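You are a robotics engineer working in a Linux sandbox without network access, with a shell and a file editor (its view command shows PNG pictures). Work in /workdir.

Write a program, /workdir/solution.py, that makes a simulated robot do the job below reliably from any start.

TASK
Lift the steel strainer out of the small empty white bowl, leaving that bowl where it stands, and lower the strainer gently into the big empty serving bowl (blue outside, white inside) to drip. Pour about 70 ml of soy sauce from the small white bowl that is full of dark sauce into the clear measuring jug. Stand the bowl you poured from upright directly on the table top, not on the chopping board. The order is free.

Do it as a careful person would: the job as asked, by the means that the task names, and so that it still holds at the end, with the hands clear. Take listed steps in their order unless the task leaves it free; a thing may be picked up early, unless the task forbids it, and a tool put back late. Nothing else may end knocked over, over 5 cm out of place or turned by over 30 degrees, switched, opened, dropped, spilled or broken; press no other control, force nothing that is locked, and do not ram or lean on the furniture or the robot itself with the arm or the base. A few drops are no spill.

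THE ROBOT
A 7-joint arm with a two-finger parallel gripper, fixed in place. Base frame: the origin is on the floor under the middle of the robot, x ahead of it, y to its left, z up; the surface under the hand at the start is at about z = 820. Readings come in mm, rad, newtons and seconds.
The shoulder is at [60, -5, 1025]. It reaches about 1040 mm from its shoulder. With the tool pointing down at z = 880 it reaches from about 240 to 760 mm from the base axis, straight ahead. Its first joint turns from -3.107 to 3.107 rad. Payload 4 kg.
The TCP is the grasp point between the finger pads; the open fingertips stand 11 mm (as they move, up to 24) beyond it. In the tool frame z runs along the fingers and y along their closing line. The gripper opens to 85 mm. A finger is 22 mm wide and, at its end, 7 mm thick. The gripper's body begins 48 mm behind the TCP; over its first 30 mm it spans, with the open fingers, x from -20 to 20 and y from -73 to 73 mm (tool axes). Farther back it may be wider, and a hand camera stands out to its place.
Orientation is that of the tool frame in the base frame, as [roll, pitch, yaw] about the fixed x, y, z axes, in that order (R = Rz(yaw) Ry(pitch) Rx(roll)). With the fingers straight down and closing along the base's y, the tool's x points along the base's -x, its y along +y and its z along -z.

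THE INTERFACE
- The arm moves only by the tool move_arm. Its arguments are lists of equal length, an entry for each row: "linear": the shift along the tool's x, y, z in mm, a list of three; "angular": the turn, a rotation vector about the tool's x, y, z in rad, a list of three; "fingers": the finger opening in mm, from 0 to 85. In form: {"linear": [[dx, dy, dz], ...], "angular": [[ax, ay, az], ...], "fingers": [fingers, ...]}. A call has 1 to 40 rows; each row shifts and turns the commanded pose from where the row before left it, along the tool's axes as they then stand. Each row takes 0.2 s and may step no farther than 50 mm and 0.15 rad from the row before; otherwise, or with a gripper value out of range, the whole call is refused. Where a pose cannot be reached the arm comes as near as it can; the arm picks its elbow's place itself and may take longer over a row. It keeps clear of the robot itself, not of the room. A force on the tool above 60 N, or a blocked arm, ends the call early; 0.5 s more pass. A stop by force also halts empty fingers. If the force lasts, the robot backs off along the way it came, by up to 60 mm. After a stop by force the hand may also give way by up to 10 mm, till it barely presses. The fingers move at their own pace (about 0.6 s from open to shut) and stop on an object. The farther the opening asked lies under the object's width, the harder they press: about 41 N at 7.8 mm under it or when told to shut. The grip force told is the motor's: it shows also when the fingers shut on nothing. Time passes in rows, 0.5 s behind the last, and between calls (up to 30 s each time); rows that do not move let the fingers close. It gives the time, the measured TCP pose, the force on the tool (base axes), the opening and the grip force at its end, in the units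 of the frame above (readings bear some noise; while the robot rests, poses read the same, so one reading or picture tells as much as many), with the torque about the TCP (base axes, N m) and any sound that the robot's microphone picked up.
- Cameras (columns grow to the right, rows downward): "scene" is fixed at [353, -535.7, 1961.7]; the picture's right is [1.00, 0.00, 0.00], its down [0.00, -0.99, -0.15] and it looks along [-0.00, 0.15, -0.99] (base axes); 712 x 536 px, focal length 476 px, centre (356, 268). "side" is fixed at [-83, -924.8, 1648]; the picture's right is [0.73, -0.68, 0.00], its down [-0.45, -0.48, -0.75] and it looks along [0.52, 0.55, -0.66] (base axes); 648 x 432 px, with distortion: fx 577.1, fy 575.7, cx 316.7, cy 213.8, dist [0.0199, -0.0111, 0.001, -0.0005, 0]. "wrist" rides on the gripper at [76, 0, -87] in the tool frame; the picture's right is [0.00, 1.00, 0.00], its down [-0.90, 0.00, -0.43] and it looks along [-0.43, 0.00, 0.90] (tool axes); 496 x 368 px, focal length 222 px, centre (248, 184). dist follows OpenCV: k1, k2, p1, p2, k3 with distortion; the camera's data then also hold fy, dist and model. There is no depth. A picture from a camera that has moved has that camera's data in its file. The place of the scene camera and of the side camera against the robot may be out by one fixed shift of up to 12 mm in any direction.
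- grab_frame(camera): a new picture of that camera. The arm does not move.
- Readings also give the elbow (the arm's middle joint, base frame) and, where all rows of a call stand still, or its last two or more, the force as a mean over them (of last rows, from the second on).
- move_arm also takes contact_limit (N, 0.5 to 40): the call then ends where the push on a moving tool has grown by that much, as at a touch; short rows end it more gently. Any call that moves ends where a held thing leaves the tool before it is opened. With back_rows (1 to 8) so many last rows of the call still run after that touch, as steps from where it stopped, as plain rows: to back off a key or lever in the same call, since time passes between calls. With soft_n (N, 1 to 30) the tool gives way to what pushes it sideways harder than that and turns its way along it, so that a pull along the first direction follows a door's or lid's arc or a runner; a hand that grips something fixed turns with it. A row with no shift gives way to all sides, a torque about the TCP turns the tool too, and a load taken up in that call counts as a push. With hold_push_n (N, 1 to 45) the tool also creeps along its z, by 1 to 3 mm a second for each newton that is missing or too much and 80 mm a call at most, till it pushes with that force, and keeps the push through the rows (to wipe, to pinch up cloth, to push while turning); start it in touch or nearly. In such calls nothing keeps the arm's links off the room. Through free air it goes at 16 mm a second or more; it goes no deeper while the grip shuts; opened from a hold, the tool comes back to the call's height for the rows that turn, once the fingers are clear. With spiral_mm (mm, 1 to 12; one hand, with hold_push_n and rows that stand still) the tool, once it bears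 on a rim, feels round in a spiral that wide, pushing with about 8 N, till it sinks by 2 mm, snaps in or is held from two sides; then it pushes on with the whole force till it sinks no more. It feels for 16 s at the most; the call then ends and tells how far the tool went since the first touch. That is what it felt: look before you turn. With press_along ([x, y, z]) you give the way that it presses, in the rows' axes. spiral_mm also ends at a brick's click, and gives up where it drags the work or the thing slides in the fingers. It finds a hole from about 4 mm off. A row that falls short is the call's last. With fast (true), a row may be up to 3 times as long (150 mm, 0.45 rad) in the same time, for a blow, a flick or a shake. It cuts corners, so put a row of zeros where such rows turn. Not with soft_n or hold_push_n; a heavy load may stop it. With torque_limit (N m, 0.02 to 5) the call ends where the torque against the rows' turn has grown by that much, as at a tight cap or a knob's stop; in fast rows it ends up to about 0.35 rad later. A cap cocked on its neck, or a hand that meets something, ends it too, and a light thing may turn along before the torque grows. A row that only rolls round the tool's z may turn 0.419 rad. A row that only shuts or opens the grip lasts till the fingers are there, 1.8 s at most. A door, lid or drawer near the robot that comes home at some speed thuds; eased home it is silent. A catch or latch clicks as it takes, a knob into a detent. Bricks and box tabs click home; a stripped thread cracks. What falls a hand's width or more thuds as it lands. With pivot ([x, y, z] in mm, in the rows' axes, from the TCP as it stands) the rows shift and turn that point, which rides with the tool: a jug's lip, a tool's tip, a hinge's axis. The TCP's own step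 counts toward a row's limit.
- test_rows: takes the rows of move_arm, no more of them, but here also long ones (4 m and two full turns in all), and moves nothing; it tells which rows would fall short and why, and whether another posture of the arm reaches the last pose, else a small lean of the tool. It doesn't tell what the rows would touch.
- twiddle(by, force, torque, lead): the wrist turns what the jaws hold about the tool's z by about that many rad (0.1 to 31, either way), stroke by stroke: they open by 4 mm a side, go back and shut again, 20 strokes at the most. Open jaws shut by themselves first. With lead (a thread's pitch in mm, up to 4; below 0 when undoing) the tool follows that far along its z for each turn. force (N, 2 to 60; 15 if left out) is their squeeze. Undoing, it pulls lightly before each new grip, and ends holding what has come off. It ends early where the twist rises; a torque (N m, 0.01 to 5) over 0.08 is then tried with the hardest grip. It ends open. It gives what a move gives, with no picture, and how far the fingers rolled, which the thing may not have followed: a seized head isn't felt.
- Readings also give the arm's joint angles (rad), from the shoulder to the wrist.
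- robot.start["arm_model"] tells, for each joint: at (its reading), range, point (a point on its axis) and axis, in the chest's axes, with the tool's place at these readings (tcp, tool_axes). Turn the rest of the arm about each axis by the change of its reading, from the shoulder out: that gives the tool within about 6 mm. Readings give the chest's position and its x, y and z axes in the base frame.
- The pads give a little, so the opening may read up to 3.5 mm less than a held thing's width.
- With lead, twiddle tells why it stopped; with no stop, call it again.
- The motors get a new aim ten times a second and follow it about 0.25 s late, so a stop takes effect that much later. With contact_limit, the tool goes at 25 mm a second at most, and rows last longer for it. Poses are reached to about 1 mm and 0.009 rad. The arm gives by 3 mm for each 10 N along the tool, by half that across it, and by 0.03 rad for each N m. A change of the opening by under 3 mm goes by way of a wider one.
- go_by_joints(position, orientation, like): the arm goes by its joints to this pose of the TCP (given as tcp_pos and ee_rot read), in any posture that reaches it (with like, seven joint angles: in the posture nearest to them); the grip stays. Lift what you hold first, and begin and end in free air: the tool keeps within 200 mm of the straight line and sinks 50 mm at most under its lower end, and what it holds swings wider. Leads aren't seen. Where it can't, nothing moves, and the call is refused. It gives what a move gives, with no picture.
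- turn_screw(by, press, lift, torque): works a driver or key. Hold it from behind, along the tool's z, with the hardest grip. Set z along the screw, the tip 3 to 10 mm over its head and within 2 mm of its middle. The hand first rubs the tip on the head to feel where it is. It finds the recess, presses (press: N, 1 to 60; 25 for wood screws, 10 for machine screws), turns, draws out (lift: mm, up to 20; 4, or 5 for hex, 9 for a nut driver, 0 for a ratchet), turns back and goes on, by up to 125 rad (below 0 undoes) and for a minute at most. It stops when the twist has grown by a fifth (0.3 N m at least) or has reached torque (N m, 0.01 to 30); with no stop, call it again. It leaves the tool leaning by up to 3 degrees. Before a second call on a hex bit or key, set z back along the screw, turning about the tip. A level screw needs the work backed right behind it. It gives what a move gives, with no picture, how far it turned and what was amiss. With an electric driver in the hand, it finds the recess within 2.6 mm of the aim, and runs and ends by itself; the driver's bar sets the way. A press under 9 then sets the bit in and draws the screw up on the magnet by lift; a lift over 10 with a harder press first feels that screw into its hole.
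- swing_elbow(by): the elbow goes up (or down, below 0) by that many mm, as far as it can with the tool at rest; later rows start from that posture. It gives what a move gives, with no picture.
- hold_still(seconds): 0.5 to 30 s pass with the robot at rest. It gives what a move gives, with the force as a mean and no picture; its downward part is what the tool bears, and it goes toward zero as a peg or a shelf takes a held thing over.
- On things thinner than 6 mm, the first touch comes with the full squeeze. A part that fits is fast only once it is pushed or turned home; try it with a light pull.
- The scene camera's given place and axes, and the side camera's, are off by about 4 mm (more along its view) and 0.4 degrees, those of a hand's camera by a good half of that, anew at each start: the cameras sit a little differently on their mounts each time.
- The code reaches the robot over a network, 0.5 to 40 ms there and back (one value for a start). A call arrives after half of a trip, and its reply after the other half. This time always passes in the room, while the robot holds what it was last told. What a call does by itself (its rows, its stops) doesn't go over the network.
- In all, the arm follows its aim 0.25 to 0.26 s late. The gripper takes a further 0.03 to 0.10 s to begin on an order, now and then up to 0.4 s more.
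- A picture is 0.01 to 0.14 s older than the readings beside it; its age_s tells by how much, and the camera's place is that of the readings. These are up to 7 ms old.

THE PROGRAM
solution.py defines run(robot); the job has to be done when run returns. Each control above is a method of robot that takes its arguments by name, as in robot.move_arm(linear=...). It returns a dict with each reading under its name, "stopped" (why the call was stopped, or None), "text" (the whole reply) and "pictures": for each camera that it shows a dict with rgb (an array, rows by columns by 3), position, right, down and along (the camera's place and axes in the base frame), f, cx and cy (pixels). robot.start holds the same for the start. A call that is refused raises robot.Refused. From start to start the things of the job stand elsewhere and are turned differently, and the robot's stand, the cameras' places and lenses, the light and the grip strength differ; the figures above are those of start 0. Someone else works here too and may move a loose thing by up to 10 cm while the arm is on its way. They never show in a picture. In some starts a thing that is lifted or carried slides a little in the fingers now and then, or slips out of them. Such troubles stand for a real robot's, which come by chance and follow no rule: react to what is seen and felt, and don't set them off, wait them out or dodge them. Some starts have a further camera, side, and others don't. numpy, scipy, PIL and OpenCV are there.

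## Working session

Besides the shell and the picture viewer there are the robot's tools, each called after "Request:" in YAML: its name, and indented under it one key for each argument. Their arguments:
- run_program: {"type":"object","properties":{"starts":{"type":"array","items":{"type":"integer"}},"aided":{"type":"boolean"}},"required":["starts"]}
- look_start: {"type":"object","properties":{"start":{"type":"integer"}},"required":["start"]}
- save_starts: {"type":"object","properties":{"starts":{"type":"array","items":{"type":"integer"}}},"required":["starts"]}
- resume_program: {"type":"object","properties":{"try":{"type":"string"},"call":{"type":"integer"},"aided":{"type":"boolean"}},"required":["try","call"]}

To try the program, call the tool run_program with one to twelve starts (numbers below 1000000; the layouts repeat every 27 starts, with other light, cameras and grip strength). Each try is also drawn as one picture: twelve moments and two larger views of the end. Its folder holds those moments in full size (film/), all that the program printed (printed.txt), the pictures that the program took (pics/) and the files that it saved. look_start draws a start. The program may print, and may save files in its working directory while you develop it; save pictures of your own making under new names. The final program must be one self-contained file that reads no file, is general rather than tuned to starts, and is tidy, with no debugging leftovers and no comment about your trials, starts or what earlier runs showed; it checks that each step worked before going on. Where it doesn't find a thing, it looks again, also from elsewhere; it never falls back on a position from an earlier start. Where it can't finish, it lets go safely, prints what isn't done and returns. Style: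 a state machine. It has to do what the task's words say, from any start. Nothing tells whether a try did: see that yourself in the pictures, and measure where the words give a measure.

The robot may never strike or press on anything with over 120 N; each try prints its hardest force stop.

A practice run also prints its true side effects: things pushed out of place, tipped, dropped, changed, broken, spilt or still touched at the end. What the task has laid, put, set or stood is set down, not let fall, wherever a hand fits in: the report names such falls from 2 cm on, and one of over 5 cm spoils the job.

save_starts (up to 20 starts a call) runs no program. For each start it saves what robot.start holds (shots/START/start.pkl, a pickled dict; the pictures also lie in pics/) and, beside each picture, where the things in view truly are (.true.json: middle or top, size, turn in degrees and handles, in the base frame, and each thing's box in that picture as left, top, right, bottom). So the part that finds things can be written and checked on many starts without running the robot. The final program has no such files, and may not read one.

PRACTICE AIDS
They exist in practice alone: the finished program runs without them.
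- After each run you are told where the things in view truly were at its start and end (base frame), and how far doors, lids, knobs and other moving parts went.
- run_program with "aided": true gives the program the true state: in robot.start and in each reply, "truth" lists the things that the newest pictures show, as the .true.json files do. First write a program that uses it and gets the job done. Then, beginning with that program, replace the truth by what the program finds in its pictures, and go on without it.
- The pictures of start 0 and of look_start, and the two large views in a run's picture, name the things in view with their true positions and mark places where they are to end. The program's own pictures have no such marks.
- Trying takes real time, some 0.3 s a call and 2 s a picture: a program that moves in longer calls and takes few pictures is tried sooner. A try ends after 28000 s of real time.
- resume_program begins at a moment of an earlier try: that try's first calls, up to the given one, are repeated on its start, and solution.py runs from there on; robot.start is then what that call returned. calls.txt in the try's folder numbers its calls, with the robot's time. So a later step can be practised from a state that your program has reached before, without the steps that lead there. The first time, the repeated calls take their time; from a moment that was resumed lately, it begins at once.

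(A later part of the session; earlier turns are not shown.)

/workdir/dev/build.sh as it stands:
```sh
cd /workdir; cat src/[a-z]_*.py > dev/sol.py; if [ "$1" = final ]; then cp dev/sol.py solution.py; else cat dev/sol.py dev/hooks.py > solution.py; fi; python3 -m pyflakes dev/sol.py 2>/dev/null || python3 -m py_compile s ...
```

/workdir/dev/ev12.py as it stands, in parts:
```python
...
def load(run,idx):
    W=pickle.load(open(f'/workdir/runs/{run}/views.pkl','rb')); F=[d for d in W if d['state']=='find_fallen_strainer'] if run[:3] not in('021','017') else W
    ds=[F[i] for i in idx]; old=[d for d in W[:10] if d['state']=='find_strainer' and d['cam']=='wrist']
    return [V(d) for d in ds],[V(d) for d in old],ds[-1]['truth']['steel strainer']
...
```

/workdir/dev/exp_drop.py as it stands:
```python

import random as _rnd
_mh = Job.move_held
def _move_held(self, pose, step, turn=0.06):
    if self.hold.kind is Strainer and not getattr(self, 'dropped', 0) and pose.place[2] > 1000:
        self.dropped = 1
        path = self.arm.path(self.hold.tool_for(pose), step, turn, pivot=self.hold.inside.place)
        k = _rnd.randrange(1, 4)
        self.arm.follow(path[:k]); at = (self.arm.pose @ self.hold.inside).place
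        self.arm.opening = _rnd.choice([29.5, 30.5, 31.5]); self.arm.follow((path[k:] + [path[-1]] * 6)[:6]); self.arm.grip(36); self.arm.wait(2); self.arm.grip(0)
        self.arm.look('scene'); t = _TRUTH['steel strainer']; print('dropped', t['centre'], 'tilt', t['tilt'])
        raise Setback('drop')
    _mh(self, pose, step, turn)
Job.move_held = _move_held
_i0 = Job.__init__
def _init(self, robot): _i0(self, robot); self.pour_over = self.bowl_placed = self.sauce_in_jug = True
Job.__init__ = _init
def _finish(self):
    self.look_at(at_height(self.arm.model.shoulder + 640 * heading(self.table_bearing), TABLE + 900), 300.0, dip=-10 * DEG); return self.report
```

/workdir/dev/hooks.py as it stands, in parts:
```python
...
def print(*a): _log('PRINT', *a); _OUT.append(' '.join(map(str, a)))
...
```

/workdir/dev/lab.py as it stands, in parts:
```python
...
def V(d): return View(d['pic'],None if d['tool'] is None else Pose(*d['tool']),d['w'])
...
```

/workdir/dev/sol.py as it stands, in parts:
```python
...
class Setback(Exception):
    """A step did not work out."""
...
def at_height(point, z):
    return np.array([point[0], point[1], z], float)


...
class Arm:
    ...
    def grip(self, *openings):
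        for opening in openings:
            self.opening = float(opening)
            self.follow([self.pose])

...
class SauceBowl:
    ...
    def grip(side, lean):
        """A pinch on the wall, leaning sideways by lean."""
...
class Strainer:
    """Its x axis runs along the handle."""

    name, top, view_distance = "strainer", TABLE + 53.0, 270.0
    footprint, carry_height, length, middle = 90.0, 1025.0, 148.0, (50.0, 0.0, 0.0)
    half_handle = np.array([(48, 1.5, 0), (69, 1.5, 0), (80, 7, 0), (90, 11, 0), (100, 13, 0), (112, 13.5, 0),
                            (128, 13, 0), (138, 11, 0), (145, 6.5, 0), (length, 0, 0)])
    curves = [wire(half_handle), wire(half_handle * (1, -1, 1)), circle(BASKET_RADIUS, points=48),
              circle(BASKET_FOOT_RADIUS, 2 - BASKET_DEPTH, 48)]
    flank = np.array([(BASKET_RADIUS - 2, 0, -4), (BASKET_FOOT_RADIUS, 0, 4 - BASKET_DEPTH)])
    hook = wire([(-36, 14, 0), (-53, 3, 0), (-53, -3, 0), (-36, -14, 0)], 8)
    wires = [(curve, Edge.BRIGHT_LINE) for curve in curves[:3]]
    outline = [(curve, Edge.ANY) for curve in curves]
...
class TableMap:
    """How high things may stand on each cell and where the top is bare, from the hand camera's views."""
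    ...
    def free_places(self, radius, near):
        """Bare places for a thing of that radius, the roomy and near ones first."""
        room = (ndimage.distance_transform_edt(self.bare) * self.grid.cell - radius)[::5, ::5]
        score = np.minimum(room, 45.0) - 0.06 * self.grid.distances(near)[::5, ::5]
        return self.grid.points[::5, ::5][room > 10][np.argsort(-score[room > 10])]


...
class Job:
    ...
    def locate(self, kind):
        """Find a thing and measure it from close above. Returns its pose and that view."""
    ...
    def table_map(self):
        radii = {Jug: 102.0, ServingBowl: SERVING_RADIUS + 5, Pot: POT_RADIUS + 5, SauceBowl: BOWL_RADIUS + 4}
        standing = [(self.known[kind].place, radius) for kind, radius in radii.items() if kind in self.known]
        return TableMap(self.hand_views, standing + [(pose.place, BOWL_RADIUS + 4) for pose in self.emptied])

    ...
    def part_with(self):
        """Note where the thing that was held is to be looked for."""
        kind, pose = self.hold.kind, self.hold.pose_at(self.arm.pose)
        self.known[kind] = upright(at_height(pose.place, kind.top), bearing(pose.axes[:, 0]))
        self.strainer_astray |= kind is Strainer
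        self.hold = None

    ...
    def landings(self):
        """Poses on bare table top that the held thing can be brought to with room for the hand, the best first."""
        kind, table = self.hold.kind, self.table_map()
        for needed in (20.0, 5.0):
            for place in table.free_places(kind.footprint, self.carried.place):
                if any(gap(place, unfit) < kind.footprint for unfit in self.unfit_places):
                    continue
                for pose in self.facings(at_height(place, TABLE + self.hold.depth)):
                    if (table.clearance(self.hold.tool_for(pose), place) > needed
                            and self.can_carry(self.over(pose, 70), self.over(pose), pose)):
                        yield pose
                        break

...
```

```bash
cd /workdir; for s in 0 13 38; do echo == $s; grep -v "^  go_b\|^  pic" runs/026_start$s/log.txt | sed -n '/PRINT dropped/,$p' | cut -c1-170 | head -75; done
```

```text
== 0
PRINT dropped [494.0, -476.0, 848.0] tilt 76
PRINT lift_strainer: drop
STATE recover 58.7
  move 60.1 [504.1, -425.8, 1098.9] F [0.0, 0.6, -1.2] w 0.1   [-0.77, 0.58, 0.01, 0.91, -0.03, 1.42, 0.11]
STATE choose 60.1
  move 61.1 [504.1, -425.8, 1099.0] F [0.06, 0.16, -0.34] w 30.0   [-0.77, 0.58, 0.01, 0.91, -0.03, 1.42, 0.11]
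STATE find_strainer 61.1
   measure serving bowl [379.88, -221.28] -> ([378.58, -220.69], np.float64(0.0)) [0.97, 0.86, 0.0, 1.0]
   notes 0.4538882902298851 
STATE find_fallen_strainer 63.7
  move 67.8 [432.3, -491.6, 1046.8] F [0.0, -0.1, -0.9] w 30.0   [-0.93, 0.58, 0.0, 1.08, -0.0, 1.24, 0.0]
  move 68.9 [432.9, -491.2, 1099.5] F [-0.1, -0.3, -0.2] w 30.0   [-0.92, 0.58, 0.01, 0.92, -0.0, 1.41, 0.01]
  move 71.5 [472.2, -391.2, 1046.3] F [-0.2, -0.4, 1.1] w 30.0   [-0.78, 0.46, -0.04, 1.29, 0.02, 1.16, -0.01]
  move 72.7 [472.5, -390.5, 1099.6] F [0.9, 0.1, 0.1] w 30.0   [-0.78, 0.44, -0.03, 1.14, 0.01, 1.32, -0.0]
  move 75.2 [571.4, -344.3, 1047.0] F [-0.4, -0.6, 0.7] w 30.0   [-0.6, 0.58, -0.0, 1.07, -0.0, 1.25, 0.0]
  move 83.6 [571.6, -341.9, 1098.8] F [0.1, -0.7, -0.5] w 30.0   [-0.59, 0.58, 0.0, 0.92, -0.0, 1.41, 0.0]
  move 86.6 [353.8, -487.5, 1047.0] F [0.3, 0.9, -0.1] w 30.0   [-1.01, 0.46, 0.02, 1.28, -0.01, 1.17, 0.01]
  move 87.8 [352.5, -487.6, 1098.4] F [0.6, 0.1, 0.3] w 30.0   [-1.01, 0.45, 0.03, 1.13, -0.01, 1.33, 0.01]
  move 90.3 [402.3, -391.3, 1048.0] F [-0.4, -0.1, 0.0] w 30.0   [-0.87, 0.35, -0.02, 1.46, 0.01, 1.11, -0.01]
  move 91.4 [401.6, -391.2, 1100.1] F [0.0, -0.7, 0.2] w 30.0   [-0.87, 0.32, -0.02, 1.32, 0.0, 1.26, -0.01]
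  move 93.8 [502.5, -354.6, 1047.6] F [-1.2, 0.1, 0.4] w 30.0   [-0.69, 0.46, -0.01, 1.28, 0.0, 1.17, 0.0]
   note find_fallen_strainer (array([ 499., -520.,  865.,  117.,   16.,  -75.]), array([0.3], dtype=float32))
STATE grip_strainer 93.8
  move 103.2 [502.6, -354.6, 1048.1] F [0.21, 0.06, 0.06] w 40.1   [-0.69, 0.46, -0.01, 1.28, 0.0, 1.17, 0.0]
  move 104.3 [502.8, -355.8, 1101.5] F [-0.1, -0.1, 0.4] w 40.1   [-0.68, 0.45, -0.01, 1.13, 0.0, 1.33, 0.01]
  move 107.9 [446.6, -419.7, 970.0] F [0.1, 0.0, -0.7] w 40.1   [-0.76, 0.5, 0.04, 1.48, 0.08, 0.9, -0.34]
  move 112.3 [455.2, -437.5, 893.5] F [-0.2, -0.3, 0.3] w 40.1   [-0.77, 0.63, 0.05, 1.53, 0.07, 0.73, -0.33]
   confirm [0.58, 0.93, 3.99, -2.62, -13.41]
  move 115.7 [464.7, -449.8, 855.2] F [0.6, 0.3, 0.4] w 40.1   [-0.77, 0.71, 0.05, 1.51, 0.07, 0.66, -0.33]
  move 116.6 [464.7, -449.7, 855.2] F [0.13, 0.25, -0.18] w 24.1   [-0.77, 0.71, 0.06, 1.51, 0.07, 0.66, -0.34]
  move 117.6 [464.7, -449.7, 855.1] F [0.21, 0.27, 0.02] w 12.0   [-0.77, 0.71, 0.06, 1.51, 0.07, 0.66, -0.34]
  move 118.5 [464.7, -449.7, 855.2] F [0.25, 0.08, 0.39] w 3.3   [-0.77, 0.71, 0.06, 1.51, 0.07, 0.66, -0.34]
   hold [-5.38, 0.81, 5.48] 0.55
STATE lift_strainer 118.5
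  move 120.1 [465.0, -449.9, 874.9] F [0.0, -0.1, -0.3] w 3.3   [-0.77, 0.68, 0.06, 1.49, 0.06, 0.71, -0.34]
   track [0.0, 0.0, 0.0] [0.0, 0.0, 0.0] tilt 90.0 0.57 TRUE tilt 91 err [ 5.  2. -0.]
  move 122.2 [464.5, -450.2, 905.6] F [-0.3, -0.3, -0.6] w 3.3   [-0.78, 0.65, 0.03, 1.45, 0.09, 0.79, -0.35]
   track [0.0, 0.0, 0.0] [0.0, 0.0, 0.0] tilt 90.0 0.58 TRUE tilt 91 err [ 6.  1. -1.]
  move 124.8 [464.7, -450.7, 1014.5] F [0.0, 0.3, 0.3] w 3.3   [-0.78, 0.55, 0.03, 1.25, 0.07, 1.08, -0.31]
   track [0.0, 0.0, 0.0] [0.0, 0.0, 0.0] tilt 90.0 0.57 TRUE tilt 91 err [ 6.  2. -1.]
STATE put_down 124.8
  move 128.7 [409.0, -378.6, 1023.5] F [0.3, -0.5, -0.6] w 3.3   [-0.4, 0.62, 0.21, 1.23, 0.44, 1.48, -0.6]
   track [0.0, 0.0, 0.0] [0.0, 0.0, 0.0] tilt 57.5 0.58 TRUE tilt 58 err [ 4.  1. -4.]
  move 132.6 [359.1, -308.0, 1030.3] F [0.0, 0.9, 0.0] w 3.3   [-0.17, 0.81, 0.28, 1.29, 0.64, 1.83, -0.73]
   track [0.0, 0.0, 0.0] [0.0, 0.0, 0.0] tilt 25.0 0.56 TRUE tilt 25 err [ 2. -0. -6.]
STATE put_back 132.6
  move 134.7 [359.0, -308.1, 1030.3] F [-0.22, 0.02, -0.33] w 3.3   [-0.17, 0.81, 0.28, 1.29, 0.64, 1.83, -0.73]
   track [0.0, 0.0, 0.0] [0.0, 0.0, 0.0] tilt 25.1 0.56 TRUE tilt 25 err [ 1.  1. -6.]
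  move 138.6 [408.1, -378.8, 965.6] F [0.3, 0.1, -0.1] w 3.3   [-0.4, 0.67, 0.19, 1.34, 0.45, 1.35, -0.68]
   track [0.0, 0.0, 0.0] [0.0, 0.0, 0.0] tilt 57.3 0.6 TRUE tilt 58 err [ 5.  1. -4.]
  move 142.4 [463.7, -450.8, 898.6] F [-0.3, -0.3, -0.7] w 3.3   [-0.82, 0.65, -0.02, 1.46, 0.13, 0.77, -0.38]
   track [0.0, 0.0, 0.0] [0.0, 0.0, 0.0] tilt 90.0 0.57 TRUE tilt 91 err [ 5.  2. -1.]
  move 144.7 [464.0, -450.4, 874.3] F [-0.7, 0.5, -1.0] w 3.3   [-0.81, 0.68, -0.01, 1.49, 0.14, 0.7, -0.39]
   track [0.0, 0.0, 0.0] [0.0, 0.0, 0.0] tilt 89.9 0.55 TRUE tilt 91 err [ 5.  1. -1.]
  move 149.2 [464.6, -450.7, 855.3] F [0.6, 0.7, 0.4] w 3.3 stopped in row 19: the force on the tool changed by as much as was asked; the commanded pose now lies on the r
STATE release 149.2
  move 150.1 [464.6, -450.7, 855.2] F [0.11, -0.03, 0.05] w 11.8   [-0.8, 0.71, -0.01, 1.51, 0.14, 0.66, -0.39]
  move 151.1 [464.7, -450.6, 855.2] F [-0.06, 0.09, 0.04] w 26.1   [-0.8, 0.71, -0.01, 1.51, 0.14, 0.66, -0.39]
  move 153.8 [459.9, -440.1, 898.4] F [1.3, 1.2, -0.6] w 26.1   [-0.8, 0.63, -0.01, 1.5, 0.13, 0.75, -0.39]
  move 156.5 [461.8, -440.3, 1099.0] F [0.1, 0.3, 0.9] w 26.1   [-0.79, 0.5, -0.0, 1.06, 0.09, 1.32, -0.31]
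STATE choose 156.5
  move 157.5 [461.8, -440.3, 1098.9] F [0.0, -0.18, -0.2] w 30.0   [-0.79, 0.5, -0.0, 1.06, 0.09, 1.32, -0.31]
STATE find_strainer 157.5
   measure serving bowl [379.58, -221.19] -> ([378.89, -220.74], np.float64(0.0)) [0.97, 0.86, 0.0, 1.0]
   notes 0.3460174209770115 
STATE find_fallen_strainer 159.8
  move 163.5 [355.2, -490.1, 1046.2] F [0.4, -0.1, 0.1] w 30.0   [-1.01, 0.47, 0.04, 1.27, -0.02, 1.17, 0.02]
  move 164.7 [355.0, -490.7, 1100.1] F [0.2, -0.6, 0.2] w 30.0   [-1.0, 0.46, 0.05, 1.12, -0.02, 1.33, 0.02]
  move 167.2 [405.4, -394.0, 1046.1] F [0.7, -0.5, 0.3] w 30.0   [-0.86, 0.35, -0.01, 1.45, 0.0, 1.1, -0.01]
  move 168.4 [403.8, -393.7, 1101.1] F [-0.2, 0.4, 0.4] w 30.0   [-0.85, 0.33, 0.0, 1.31, 0.0, 1.26, 0.0]
  move 170.7 [509.5, -358.1, 1049.1] F [-0.6, -0.2, 0.1] w 30.0   [-0.67, 0.47, 0.0, 1.25, -0.0, 1.18, -0.0]
  move 182.1 [507.9, -358.1, 1099.8] F [-0.5, -0.5, 0.1] w 30.0   [-0.67, 0.46, 0.01, 1.12, -0.0, 1.33, 0.0]
  move 184.9 [342.2, -446.3, 1047.9] F [0.9, 0.2, 0.1] w 30.0   [-0.98, 0.36, 0.04, 1.43, -0.02, 1.11, 0.02]
  move 186.1 [341.9, -445.1, 1100.2] F [-0.5, -1.5, -0.2] w 30.0   [-0.98, 0.34, 0.05, 1.3, -0.02, 1.27, 0.02]
  move 188.6 [385.9, -345.7, 1047.7] F [0.2, 0.0, 0.2] w 30.0   [-0.83, 0.24, -0.02, 1.6, 0.0, 1.06, -0.0]
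== 13
PRINT dropped [546.0, -450.0, 848.0] tilt 76
PRINT lift_strainer: drop
STATE recover 54.5
  move 56.0 [535.7, -393.0, 1100.4] F [-0.1, 0.2, -0.3] w 0.0   [-0.69, 0.59, 0.01, 0.89, -0.01, 1.43, 0.04]
STATE choose 56.0
  move 57.1 [535.7, -393.0, 1100.3] F [-0.25, -0.21, 0.23] w 30.0   [-0.69, 0.59, 0.01, 0.89, -0.01, 1.43, 0.04]
STATE find_strainer 57.1
   measure serving bowl [608.72, -85.62] -> ([608.1, -85.02], np.float64(0.0)) [0.98, 0.86, 0.0, 1.0]
   notes 0.46351440630131363 
STATE find_fallen_strainer 59.4
  move 63.1 [467.3, -465.5, 1047.9] F [0.3, 0.8, -1.0] w 30.0   [-0.85, 0.59, 0.01, 1.07, -0.01, 1.25, 0.01]
  move 64.2 [466.7, -465.3, 1100.0] F [-0.2, 0.5, -0.2] w 30.0   [-0.85, 0.58, 0.02, 0.9, -0.01, 1.42, 0.01]
  move 66.8 [499.1, -361.3, 1047.3] F [-0.2, 0.3, 0.3] w 30.0   [-0.71, 0.46, -0.03, 1.28, 0.01, 1.16, -0.01]
  move 67.9 [498.6, -361.9, 1100.3] F [0.1, -0.2, -0.4] w 30.0   [-0.7, 0.45, -0.02, 1.13, 0.01, 1.32, -0.0]
  move 70.3 [595.2, -308.6, 1047.8] F [0.3, 0.1, 0.5] w 30.0   [-0.52, 0.59, 0.0, 1.07, -0.0, 1.25, 0.0]
  move 79.3 [595.2, -308.3, 1100.0] F [-0.1, -0.6, -0.7] w 30.0   [-0.52, 0.58, 0.0, 0.9, -0.0, 1.42, 0.0]
  move 82.3 [404.5, -475.7, 1047.3] F [0.7, -0.7, -0.5] w 30.0   [-0.93, 0.51, 0.03, 1.21, -0.02, 1.2, 0.01]
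  move 83.4 [403.7, -476.4, 1100.0] F [0.2, 0.5, 0.0] w 30.0   [-0.93, 0.5, 0.04, 1.05, -0.03, 1.36, 0.02]
  move 85.9 [444.7, -375.6, 1047.7] F [-0.3, -0.3, -0.9] w 30.0   [-0.78, 0.39, -0.01, 1.4, 0.0, 1.12, -0.0]
  move 87.0 [444.6, -375.8, 1100.0] F [0.2, 1.6, 0.3] w 30.0   [-0.78, 0.37, -0.0, 1.25, 0.0, 1.29, -0.0]
  move 89.5 [545.0, -332.5, 1047.2] F [0.2, 0.2, 0.3] w 30.0   [-0.61, 0.51, -0.0, 1.2, -0.0, 1.2, -0.0]
   note find_fallen_strainer (array([ 553., -495.,  864.,  123.,   17.,  -75.]), array([0.36], dtype=float32))
STATE grip_strainer 89.5
  move 98.8 [544.9, -332.5, 1047.5] F [0.02, -0.15, -0.14] w 39.8   [-0.61, 0.51, -0.0, 1.2, -0.0, 1.2, 0.01]
  move 99.9 [544.3, -332.3, 1099.7] F [-0.3, 0.0, 0.0] w 39.8   [-0.61, 0.5, 0.0, 1.05, -0.0, 1.36, 0.01]
  move 103.4 [490.2, -397.4, 967.2] F [0.6, -0.2, -0.2] w 39.8   [-0.68, 0.52, 0.04, 1.46, 0.08, 0.88, -0.32]
  move 107.7 [502.3, -416.0, 890.0] F [0.2, -0.6, 0.7] w 39.8   [-0.68, 0.66, 0.05, 1.49, 0.07, 0.71, -0.32]
   confirm [0.54, 0.92, 5.74, -5.71, -13.87]
  move 111.3 [514.2, -432.2, 852.6] F [1.2, 0.2, -0.5] w 39.8   [-0.69, 0.75, 0.05, 1.45, 0.07, 0.66, -0.31]
  move 112.2 [514.1, -431.8, 852.3] F [0.15, 0.05, 0.11] w 23.8   [-0.69, 0.74, 0.05, 1.45, 0.07, 0.66, -0.31]
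  move 113.1 [514.1, -431.8, 852.3] F [0.11, -0.44, 0.04] w 11.9   [-0.69, 0.74, 0.05, 1.45, 0.07, 0.66, -0.31]
  move 114.0 [514.4, -431.7, 852.3] F [0.25, 0.17, 0.12] w 3.2   [-0.69, 0.75, 0.05, 1.45, 0.07, 0.66, -0.31]
   hold [9.8, 3.22, 8.26] 0.56
STATE lift_strainer 114.0
  move 115.6 [514.0, -431.5, 872.5] F [-0.5, 0.8, -0.9] w 3.2   [-0.71, 0.72, 0.02, 1.43, 0.1, 0.71, -0.33]
   track [0.0, 0.0, 0.0] [0.0, 0.0, 0.0] tilt 89.9 0.54 TRUE tilt 91 err [ 7. -2. -2.]
  move 117.6 [514.2, -431.5, 902.9] F [-0.5, -0.3, -0.7] w 3.2   [-0.71, 0.68, 0.02, 1.4, 0.09, 0.78, -0.32]
   track [0.0, 0.0, 0.0] [0.0, 0.0, 0.0] tilt 89.9 0.56 TRUE tilt 91 err [ 8. -2. -3.]
  move 120.2 [513.8, -431.2, 1013.1] F [0.2, 0.0, -0.3] w 3.2   [-0.71, 0.58, 0.02, 1.2, 0.07, 1.08, -0.29]
   track [0.0, 0.0, 0.0] [0.0, 0.0, 0.0] tilt 89.9 0.6 TRUE tilt 91 err [ 7. -2. -2.]
STATE put_down 120.2
  move 124.1 [445.8, -358.7, 1022.8] F [0.8, 0.6, -1.1] w 3.2   [-0.32, 0.63, 0.22, 1.21, 0.44, 1.46, -0.57]
   track [0.0, 0.0, 0.0] [0.0, 0.0, 0.0] tilt 57.7 0.57 TRUE tilt 58 err [ 4. -3. -6.]
  move 127.9 [381.7, -284.2, 1030.4] F [-0.2, 0.0, -0.4] w 3.2   [-0.07, 0.8, 0.31, 1.31, 0.64, 1.8, -0.72]
   track [0.0, 0.0, 0.0] [0.0, 0.0, 0.0] tilt 24.9 0.53 TRUE tilt 25 err [ 1. -5. -7.]
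STATE put_back 127.9
  move 129.8 [381.7, -284.3, 1030.3] F [0.38, 0.33, -0.56] w 3.2   [-0.07, 0.8, 0.31, 1.31, 0.64, 1.8, -0.72]
   track [0.0, 0.0, 0.0] [0.0, 0.0, 0.0] tilt 24.9 0.55 TRUE tilt 25 err [ 1. -4. -7.]
  move 133.6 [445.4, -358.6, 965.4] F [-0.3, -0.3, -0.5] w 3.2   [-0.32, 0.68, 0.2, 1.32, 0.46, 1.33, -0.66]
   track [0.0, 0.0, 0.0] [0.0, 0.0, 0.0] tilt 57.5 0.59 TRUE tilt 58 err [ 5. -3. -5.]
  move 137.4 [513.9, -431.9, 897.3] F [-0.1, -0.1, -0.2] w 3.2   [-0.74, 0.69, -0.03, 1.4, 0.14, 0.77, -0.37]
   track [0.0, 0.0, 0.0] [0.0, 0.0, 0.0] tilt 89.8 0.57 TRUE tilt 91 err [ 7. -2. -2.]
  move 139.6 [513.8, -432.0, 872.0] F [1.0, 1.3, -1.1] w 3.2   [-0.73, 0.72, -0.02, 1.43, 0.15, 0.71, -0.38]
   track [0.0, 0.0, 0.0] [0.0, 0.0, 0.0] tilt 89.8 0.53 TRUE tilt 91 err [ 7. -2. -3.]
  move 144.0 [514.3, -431.9, 852.5] F [-0.2, 0.5, 0.3] w 3.2 stopped in row 19: the force on the tool changed by as much as was asked; the commanded pose now lies on the 
STATE release 144.0
  move 145.1 [514.0, -432.2, 852.4] F [0.23, 0.0, 0.09] w 12.0   [-0.74, 0.75, -0.02, 1.45, 0.14, 0.66, -0.37]
  move 146.0 [514.0, -432.2, 852.4] F [-0.11, 0.29, -0.12] w 26.2   [-0.74, 0.75, -0.02, 1.45, 0.14, 0.66, -0.37]
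  move 148.7 [506.3, -421.7, 894.9] F [-0.3, 0.5, 0.0] w 26.2   [-0.74, 0.66, -0.03, 1.46, 0.13, 0.74, -0.36]
  move 151.4 [507.4, -421.1, 1099.4] F [0.2, -0.3, 0.6] w 26.2   [-0.73, 0.53, -0.02, 1.01, 0.09, 1.32, -0.29]
STATE choose 151.4
  move 152.3 [507.4, -421.1, 1099.4] F [-0.06, -0.06, -0.01] w 30.0   [-0.73, 0.53, -0.02, 1.01, 0.09, 1.32, -0.29]
STATE find_strainer 152.3
   measure serving bowl [609.1, -85.52] -> ([608.08, -84.74], np.float64(0.0)) [0.98, 0.88, 0.0, 1.0]
   notes 0.5272058446223317 
STATE find_fallen_strainer 154.5
  move 158.4 [409.2, -480.3, 1047.8] F [0.1, 0.7, 0.0] w 30.0   [-0.93, 0.52, 0.02, 1.17, -0.01, 1.21, 0.01]
  move 159.5 [408.9, -479.9, 1100.4] F [-0.2, 0.1, 0.0] w 30.0   [-0.93, 0.52, 0.03, 1.02, -0.02, 1.37, 0.01]
  move 162.0 [450.8, -379.8, 1047.2] F [0.4, 0.1, 0.1] w 30.0   [-0.78, 0.4, -0.02, 1.37, 0.01, 1.14, -0.0]
  move 163.2 [450.6, -379.5, 1100.7] F [0.6, 0.2, 0.1] w 30.0   [-0.78, 0.39, -0.01, 1.23, 0.01, 1.3, -0.0]
  move 165.6 [550.1, -335.9, 1048.4] F [-0.4, -0.5, -0.8] w 30.0   [-0.61, 0.53, -0.0, 1.17, 0.0, 1.22, -0.0]
   note find_fallen_strainer (array([ 559., -491.,  865.,  129.,   16.,  -75.]), array([0.38], dtype=float32))
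STATE grip_strainer 165.6
  move 177.5 [549.9, -335.8, 1048.7] F [0.35, 0.16, -0.04] w 40.1   [-0.61, 0.52, -0.0, 1.17, 0.0, 1.22, -0.0]
  move 178.6 [550.1, -335.6, 1100.0] F [0.3, -0.9, 0.3] w 40.1   [-0.6, 0.52, 0.0, 1.02, 0.0, 1.37, 0.0]
== 38
PRINT dropped [432.0, -406.0, 848.0] tilt 76
PRINT lift_strainer: drop
STATE recover 54.4
  move 55.8 [433.1, -363.1, 1099.7] F [0.3, 0.3, -0.3] w 0.0   [-0.78, 0.33, 0.02, 1.31, -0.04, 1.28, 0.14]
STATE choose 55.8
  move 56.9 [433.2, -363.1, 1099.6] F [-0.1, -0.02, 0.1] w 29.9   [-0.78, 0.33, 0.02, 1.31, -0.04, 1.28, 0.14]
STATE find_strainer 56.9
   measure serving bowl [403.85, -142.47] -> ([402.58, -142.2], np.float64(0.0)) [0.98, 0.88, 0.0, 1.0]
   notes 0.3689273527298851 
STATE find_fallen_strainer 58.9
  move 62.1 [362.0, -424.2, 1047.8] F [-0.1, 0.5, 0.9] w 29.9   [-0.93, 0.34, 0.04, 1.46, -0.02, 1.1, 0.01]
  move 63.3 [362.3, -424.8, 1100.8] F [0.3, 0.0, 0.1] w 29.9   [-0.92, 0.32, 0.05, 1.32, -0.02, 1.26, 0.01]
  move 65.6 [401.2, -324.7, 1047.1] F [0.4, -0.2, -0.1] w 29.9   [-0.78, 0.23, -0.02, 1.62, 0.0, 1.06, -0.0]
  move 66.9 [400.7, -324.5, 1100.5] F [-0.1, -0.8, 0.2] w 29.9   [-0.78, 0.2, -0.02, 1.48, 0.0, 1.22, 0.0]
  move 69.3 [499.9, -280.1, 1047.3] F [-0.6, 0.9, -0.1] w 29.9   [-0.56, 0.35, 0.01, 1.45, -0.01, 1.1, 0.01]
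  move 78.5 [499.1, -280.0, 1100.4] F [-0.6, -0.6, 0.1] w 29.9   [-0.56, 0.33, 0.02, 1.31, -0.01, 1.26, 0.01]
  move 81.6 [293.5, -422.2, 1048.2] F [0.9, -0.5, 0.4] w 29.9   [-1.07, 0.26, 0.0, 1.58, -0.01, 1.07, 0.01]
  move 82.8 [293.7, -422.6, 1099.9] F [0.4, 0.0, 0.0] w 29.9   [-1.06, 0.24, 0.01, 1.44, -0.01, 1.23, 0.01]
  move 85.3 [341.9, -326.9, 1047.5] F [-0.2, 0.3, -1.1] w 29.9   [-0.92, 0.14, -0.07, 1.73, 0.02, 1.04, -0.01]
  move 86.5 [341.4, -326.0, 1099.7] F [-0.1, 0.5, 0.5] w 29.9   [-0.91, 0.11, -0.06, 1.59, 0.01, 1.2, -0.01]
  move 88.9 [444.2, -293.3, 1047.7] F [-0.1, -0.6, -0.2] w 29.9   [-0.65, 0.26, 0.01, 1.58, -0.0, 1.07, 0.0]
   note find_fallen_strainer (array([ 439., -455.,  865.,  120.,   17.,  -75.]), array([0.42], dtype=float32))
STATE grip_strainer 88.9
  move 97.6 [444.1, -293.3, 1048.1] F [0.0, -0.12, 0.6] w 40.2   [-0.65, 0.26, 0.01, 1.58, -0.0, 1.07, 0.0]
  move 98.7 [442.9, -293.2, 1100.8] F [-0.9, 0.2, -0.1] w 40.2   [-0.64, 0.23, 0.02, 1.44, -0.0, 1.23, 0.0]
  move 102.2 [380.4, -354.1, 968.1] F [-0.3, 1.0, 0.0] w 40.2   [-0.78, 0.3, 0.02, 1.82, 0.1, 0.76, -0.32]
  move 106.6 [392.0, -374.3, 890.9] F [-0.3, -0.3, 0.3] w 40.2   [-0.78, 0.46, 0.03, 1.87, 0.1, 0.55, -0.32]
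   confirm [0.59, 0.93, 2.5, -4.1, -14.0]
  move 110.0 [401.1, -387.9, 851.6] F [0.1, -0.8, -0.1] w 40.2   [-0.77, 0.55, 0.05, 1.86, 0.1, 0.46, -0.34]
  move 111.0 [401.1, -387.9, 852.3] F [-0.01, -0.16, -0.13] w 23.8   [-0.77, 0.55, 0.05, 1.86, 0.1, 0.46, -0.34]
  move 111.9 [401.1, -387.9, 852.2] F [0.1, 0.06, 0.06] w 11.8   [-0.77, 0.55, 0.05, 1.86, 0.1, 0.46, -0.34]
  move 112.8 [401.5, -387.6, 852.4] F [0.18, 0.1, 0.22] w 3.5   [-0.77, 0.55, 0.05, 1.86, 0.1, 0.46, -0.34]
   hold [9.41, 5.3, 9.8] 0.47
STATE lift_strainer 112.8
  move 114.5 [400.7, -387.0, 871.9] F [-0.2, 0.1, -1.4] w 3.5   [-0.79, 0.52, 0.02, 1.84, 0.13, 0.52, -0.36]
   track [0.0, 0.0, 0.0] [0.0, 0.0, 0.0] tilt 90.0 0.46 TRUE tilt 91 err [ 8. -2. -3.]
  move 116.5 [401.6, -387.2, 901.8] F [-0.1, -0.4, -0.1] w 3.5   [-0.8, 0.47, 0.02, 1.8, 0.12, 0.6, -0.35]
   track [0.0, 0.0, 0.0] [0.0, 0.0, 0.0] tilt 90.0 0.5 TRUE tilt 91 err [ 7. -3. -3.]
  move 119.1 [402.1, -386.8, 1012.1] F [0.1, -0.2, 0.4] w 3.5   [-0.8, 0.34, 0.01, 1.6, 0.09, 0.93, -0.3]
   track [0.0, 0.0, 0.0] [0.0, 0.0, 0.0] tilt 90.0 0.45 TRUE tilt 91 err [ 7. -2. -3.]
STATE put_down 119.1
  move 122.9 [384.0, -362.0, 1022.5] F [0.9, 0.4, -0.7] w 3.5   [-0.41, 0.53, 0.15, 1.39, 0.5, 1.42, -0.65]
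   track [0.0, 0.0, 0.0] [0.0, 0.0, 0.0] tilt 57.6 0.43 TRUE tilt 58 err [ 5. -4. -6.]
  move 126.8 [372.1, -335.9, 1029.0] F [0.5, 0.3, -0.6] w 3.5   [-0.23, 0.84, 0.23, 1.22, 0.7, 1.83, -0.7]
   track [0.0, 0.0, 0.0] [0.0, 0.0, 0.0] tilt 24.9 0.46 TRUE tilt 25 err [ 0. -5. -7.]
STATE put_back 126.8
  move 128.8 [372.1, -335.9, 1029.1] F [0.03, -0.02, -0.44] w 3.5   [-0.23, 0.84, 0.23, 1.22, 0.7, 1.83, -0.7]
   track [0.0, 0.0, 0.0] [0.0, 0.0, 0.0] tilt 24.9 0.47 TRUE tilt 25 err [ 0. -5. -7.]
  move 132.7 [384.0, -362.7, 965.7] F [0.1, 0.1, -0.5] w 3.5   [-0.42, 0.59, 0.13, 1.48, 0.52, 1.28, -0.73]
   track [0.0, 0.0, 0.0] [0.0, 0.0, 0.0] tilt 57.6 0.47 TRUE tilt 58 err [ 5. -3. -5.]
  move 136.5 [400.8, -387.0, 897.3] F [-0.3, -0.6, -0.4] w 3.5   [-0.86, 0.48, -0.07, 1.8, 0.19, 0.59, -0.41]
   track [0.0, 0.0, 0.0] [0.0, 0.0, 0.0] tilt 90.0 0.5 TRUE tilt 91 err [ 8. -2. -3.]
  move 138.7 [400.4, -387.2, 872.5] F [-0.4, -0.5, 0.1] w 3.5   [-0.86, 0.52, -0.08, 1.83, 0.22, 0.52, -0.44]
   track [0.0, 0.0, 0.0] [0.0, 0.0, 0.0] tilt 90.0 0.46 TRUE tilt 91 err [ 7. -2. -3.]
  move 143.2 [401.5, -387.6, 852.2] F [0.3, -1.0, 0.2] w 3.5 stopped in row 19: the force on the tool changed by as much as was asked; the commanded pose now lies on the 
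STATE release 143.2
  move 144.6 [401.5, -387.6, 852.2] F [0.15, 0.09, 0.05] w 12.0   [-0.85, 0.56, -0.06, 1.85, 0.24, 0.47, -0.46]
  move 145.5 [401.5, -387.6, 852.2] F [-0.01, 0.06, 0.16] w 26.2   [-0.85, 0.56, -0.06, 1.85, 0.24, 0.47, -0.46]
  move 148.2 [394.7, -376.1, 896.0] F [0.2, -0.4, -0.5] w 26.2   [-0.86, 0.46, -0.08, 1.84, 0.21, 0.57, -0.43]
  move 150.9 [394.7, -376.5, 1100.1] F [-1.1, 0.0, -0.2] w 26.2   [-0.87, 0.26, -0.1, 1.42, 0.11, 1.18, -0.31]
STATE choose 150.9
  move 151.7 [394.7, -376.6, 1100.0] F [0.19, 0.08, -0.1] w 30.0   [-0.87, 0.26, -0.1, 1.42, 0.11, 1.18, -0.31]
STATE find_strainer 151.7
   measure serving bowl [403.58, -142.7] -> ([402.65, -142.34], np.float64(0.0)) [0.98, 0.88, 0.0, 1.0]
   notes 0.3666679495073892 
STATE find_fallen_strainer 153.9
  move 157.7 [294.8, -425.6, 1047.5] F [1.1, -0.1, 1.1] w 30.0   [-1.06, 0.26, 0.01, 1.57, -0.0, 1.07, 0.01]
  move 158.8 [295.3, -425.6, 1099.4] F [0.6, -0.4, 0.6] w 30.0   [-1.06, 0.24, 0.02, 1.43, -0.0, 1.23, 0.01]
  move 161.4 [342.9, -328.5, 1047.7] F [-0.4, -0.2, 0.9] w 30.0   [-0.92, 0.15, -0.06, 1.72, 0.01, 1.04, -0.01]
  move 162.6 [343.0, -328.9, 1100.6] F [0.5, 0.5, 0.2] w 30.0   [-0.91, 0.12, -0.05, 1.58, 0.01, 1.2, -0.01]
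  move 165.1 [444.5, -296.3, 1047.7] F [0.4, 0.0, 0.4] w 30.0   [-0.64, 0.26, 0.02, 1.57, -0.01, 1.07, 0.01]
   note find_fallen_strainer (array([ 436., -456.,  865.,  117.,   17.,  -76.]), array([0.38], dtype=float32))
STATE grip_strainer 165.1
  move 176.6 [444.6, -296.3, 1048.2] F [-0.07, -0.16, 0.06] w 40.0   [-0.64, 0.26, 0.02, 1.57, -0.01, 1.08, 0.01]
  move 177.7 [443.2, -295.8, 1099.6] F [-0.3, 0.2, -1.3] w 40.0   [-0.64, 0.24, 0.03, 1.44, -0.01, 1.23, 0.01]
```

```bash
cd /workdir; cat dev/lab.py; cat > dev/ev13.py <<'E'
from lab import *
import sys
np.set_printoptions(precision=2,suppress=True,linewidth=200)
for s in (0,13,38,27):
    W=pickle.load(open(f'/workdir/runs/026_start{s}/views.pkl','rb'))
    k=next(i for i,d in enumerate(W) if d['state']=='put_down')
    T=W[k]['truth']
    views=[V(d) for d in W[:k] if d['cam']=='wrist' and d['inside'] is None and d['state'] in('find_strainer','find_fallen_strainer')]
    g=lambda n,z:at_height(T[n]['centre'],z)
    base=[(g('serving bowl',920),128),(g('aluminium pot',931),129),(g('empty bowl',866),55)]
    for name,st in (('few',base),('all',base+[(g('measuring jug',965),102),(g('small bowl',864),55)])):
        t=TableMap(views,st); P=t.free_places(90,np.array(T['steel strainer']['centre']))
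        print(s,name,len(views),t.bare.sum(),len(P),P[:3,:2].tolist())
E
cd dev; python3 ev13.py; grep -c . ../runs/026_start27/log.txt; grep "STATE\|note" ../runs/026_start27/log.txt | cut -c1-150
```

```text
import sys,glob,pickle,importlib.util,numpy as np,cv2,time
sys.path.insert(0,'/workdir/dev')
from common import *
src=''.join(open(f).read() for f in sorted(glob.glob('/workdir/src/[a-z]_*.py')))
open('/workdir/dev/sol.py','w').write(src)
import sol as S
from sol import *
def V(d): return View(d['pic'],None if d['tool'] is None else Pose(*d['tool']),d['w'])
def data(pat='016_start*'):
    for f in sorted(glob.glob(f'/workdir/runs/{pat}/data.pkl')): yield f.split('/')[-2],pickle.load(open(f,'rb'))
def tpos(T,n):
    t=T[n]; c=np.array(t['centre'],float)
    if n=='measuring jug':
        h=np.array(t['handles'][0])-c; h[2]=0; c=c-12*h/np.linalg.norm(h)
    if n=='steel strainer': c=c-47.5*heading(t['yaw']*DEG)
    c[2]=0; return c
0 few 12 3695 0 []
0 all 12 6700 0 []
13 few 12 3421 0 []
13 all 12 9371 23 [[416.4, -346.6], [416.4, -321.6], [441.4, -321.6]]
38 few 12 3790 0 []
38 all 12 7255 0 []
27 few 12 3673 0 []
27 all 12 7134 0 []
215
STATE choose 0.0
STATE find_strainer 1.2
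   notes 0.3583567451765189 
STATE grip_strainer 25.3
STATE lift_strainer 42.5
STATE recover 56.3
STATE choose 57.9
STATE find_strainer 58.8
   notes 0.32714523039819376 
STATE find_fallen_strainer 61.5
   note find_fallen_strainer (array([ 504., -522.,  864.,  119.,   16.,  -75.]), array([0.37], dtype=float32))
STATE grip_strainer 93.5
STATE lift_strainer 117.3
STATE put_down 123.8
STATE put_back 131.4
STATE release 146.3
STATE choose 153.6
STATE find_strainer 154.5
   notes 0.31553872896141216 
STATE find_fallen_strainer 156.7
   note find_fallen_strainer (array([ 527., -469.,  867.,  147.,   -0.,   -2.]), array([0.56], dtype=float32))
STATE grip_strainer 170.3
STATE lift_strainer 196.5
STATE carry_strainer 202.8
STATE lower_strainer 209.2
STATE check_strainer 226.0
   notes 1.0 
STATE choose 227.5
STATE finish 227.5
STATE report 227.5
```

```bash
cd /workdir; python3 - <<'E'
def sub(path, old, new, count=1):
    s = open(path).read()
    assert s.count(old) >= 1, (path, old)
    open(path, 'w').write(s.replace(old, new, count))
sub('src/d_things.py', "footprint, carry_height, length, middle = 90.0,", "footprint, carry_height, length, middle = 55.0,")
sub('src/f_job.py', """        kind, table = self.hold.kind, self.table_map()
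        for needed in (20.0, 5.0):
            for place in table.free_places(kind.footprint, self.carried.place):
""", """        kind, table = self.hold.kind, self.table_map()
        places = list(table.free_places(kind.footprint, self.carried.place))
        if self.hold.grip.roll:     # it had fallen, so there is room where it lay
            places.insert(0, self.picked_from.place)
        for needed in (20.0, 5.0):
            for place in places:
""")
sub('dev/exp_drop.py', "        raise Setback('drop')", "        self.part_with(); self.arm.grip(30); self.locate(Jug); self.locate(SauceBowl)\n        raise Setback('drop')")
E
sh dev/build.sh; cat dev/sol.py dev/exp_drop.py dev/hooks.py > solution.py
```

```text
(no output)
```

Request:
run_program:
  starts: [0,13,38,27]
  aided: true

```text
start 0: the program ran to its end; ended at 319 s after 188 calls; force stops 0; side effects: none; picture: runs/027_start0/film.png
truly, at the start (base frame, mm): steel strainer middle [595.0, -447.0, 851.0], turned 142.0 degrees; serving bowl middle [379.0, -223.0, 870.0], turned -139.0 degrees; small bowl middle [519.0, -758.0, 841.0], turned 61.0 degrees; measuring jug middle [208.0, -435.0, 892.0], turned 89.0 degrees; work table top [587.0, -445.0, 820.0], turned -135.0 degrees
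truly, at the end (base frame, mm): steel strainer middle [582.0, -174.0, 843.0], turned 173.0 degrees; serving bowl middle [379.0, -224.0, 870.0], turned -138.0 degrees; small bowl middle [519.0, -758.0, 841.0], turned 61.0 degrees; measuring jug middle [208.0, -435.0, 892.0], turned 89.0 degrees; work table top [587.0, -445.0, 820.0], turned -135.0 degrees; aluminium pot middle [747.0, -397.0, 876.0], turned 47.0 degrees; small bowl middle [630.0, -482.0, 845.0], turned 46.0 degrees
dropped [497.0, -480.0, 848.0] tilt 76 | lift_strainer: drop | grip_strainer: a move ended early (stopped in row 10: the force on the tool changed by as much as was asked; the commanded pose now lies on the row's line, as far along as the tool got) | grip_strainer: a move ended early (stopped in row 11: the force on the tool changed by as much as was asked; the commanded pose now lies on the row's line, as far along as the tool got) | grip_strainer: a move ended early (stopped in row 10: the force on the tool changed by as much as was asked; the commanded pose now lies on the row's line, as far along as the tool got) | Not done: the strainer is not in the serving bowl tilt 14.0

start 13: the program ran to its end; ended at 253 s after 162 calls; force stops 0; side effects: none; picture: runs/027_start13/film.png
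truly, at the start (base frame, mm): steel strainer middle [631.0, -411.0, 851.0], turned 142.0 degrees; serving bowl middle [608.0, -85.0, 870.0], turned -135.0 degrees; small bowl middle [540.0, -569.0, 845.0], turned 46.0 degrees; measuring jug middle [188.0, -446.0, 892.0], turned -78.0 degrees; work table top [622.0, -410.0, 820.0], turned -135.0 degrees
truly, at the end (base frame, mm): steel strainer middle [592.0, -92.0, 861.0], turned -157.0 degrees; serving bowl middle [608.0, -85.0, 870.0], turned -135.0 degrees; small bowl middle [539.0, -569.0, 845.0], turned 45.0 degrees; measuring jug middle [181.0, -449.0, 892.0], turned -77.0 degrees; work table top [622.0, -410.0, 820.0], turned -135.0 degrees
dropped [551.0, -444.0, 848.0] tilt 76 | lift_strainer: drop | Done; about 0 ml poured. tilt 14.0

start 38: the program ran to its end; ended at 140 s after 97 calls; force stops 0; side effects: none; picture: runs/027_start38/film.png
truly, at the start (base frame, mm): steel strainer middle [525.0, -376.0, 851.0], turned 142.0 degrees; serving bowl middle [401.0, -139.0, 870.0], turned -44.0 degrees; small bowl middle [412.0, -513.0, 845.0], turned -109.0 degrees; measuring jug middle [207.0, -359.0, 892.0], turned -101.0 degrees; work table top [516.0, -375.0, 820.0], turned -135.0 degrees
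truly, at the end (base frame, mm): steel strainer middle [388.0, -129.0, 861.0], turned 143.0 degrees; serving bowl middle [401.0, -139.0, 870.0], turned -44.0 degrees; small bowl middle [412.0, -513.0, 845.0], turned -109.0 degrees; measuring jug middle [267.0, -387.0, 892.0], turned -102.0 degrees; work table top [516.0, -375.0, 820.0], turned -135.0 degrees
dropped [443.0, -408.0, 847.0] tilt 0 | lift_strainer: drop | Done; about 0 ml poured. tilt 14.0

start 27: the program ran to its end; ended at 301 s after 185 calls; force stops 0; side effects: none; picture: runs/027_start27/film.png
truly, at the start (base frame, mm): steel strainer middle [595.0, -447.0, 851.0], turned 142.0 degrees; serving bowl middle [379.0, -223.0, 870.0], turned -139.0 degrees; small bowl middle [519.0, -758.0, 841.0], turned 61.0 degrees; measuring jug middle [208.0, -435.0, 892.0], turned 89.0 degrees; work table top [587.0, -445.0, 820.0], turned -135.0 degrees
truly, at the end (base frame, mm): steel strainer middle [575.0, -177.0, 843.0], turned 171.0 degrees; serving bowl middle [379.0, -224.0, 870.0], turned -138.0 degrees; small bowl middle [519.0, -758.0, 841.0], turned 61.0 degrees; measuring jug middle [208.0, -435.0, 892.0], turned 89.0 degrees; work table top [587.0, -445.0, 820.0], turned -135.0 degrees; aluminium pot middle [747.0, -397.0, 876.0], turned 47.0 degrees; small bowl middle [630.0, -482.0, 845.0], turned 46.0 degrees
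dropped [516.0, -486.0, 848.0] tilt 76 | lift_strainer: drop | lift_strainer: a move ended early (stopped in row 7: the held thing left the tool; the commanded pose is now the measured one) | grip_strainer: a move ended early (stopped in row 10: the force on the tool changed by as much as was asked; the commanded pose now lies on the row's line, as far along as the tool got) | grip_strainer: a move ended early (stopped in row 11: the force on the tool changed by as much as was asked; the commanded pose now lies on the row's line, as far along as the tool got) | Not done: the strainer is not in the serving bowl tilt 14.0
```

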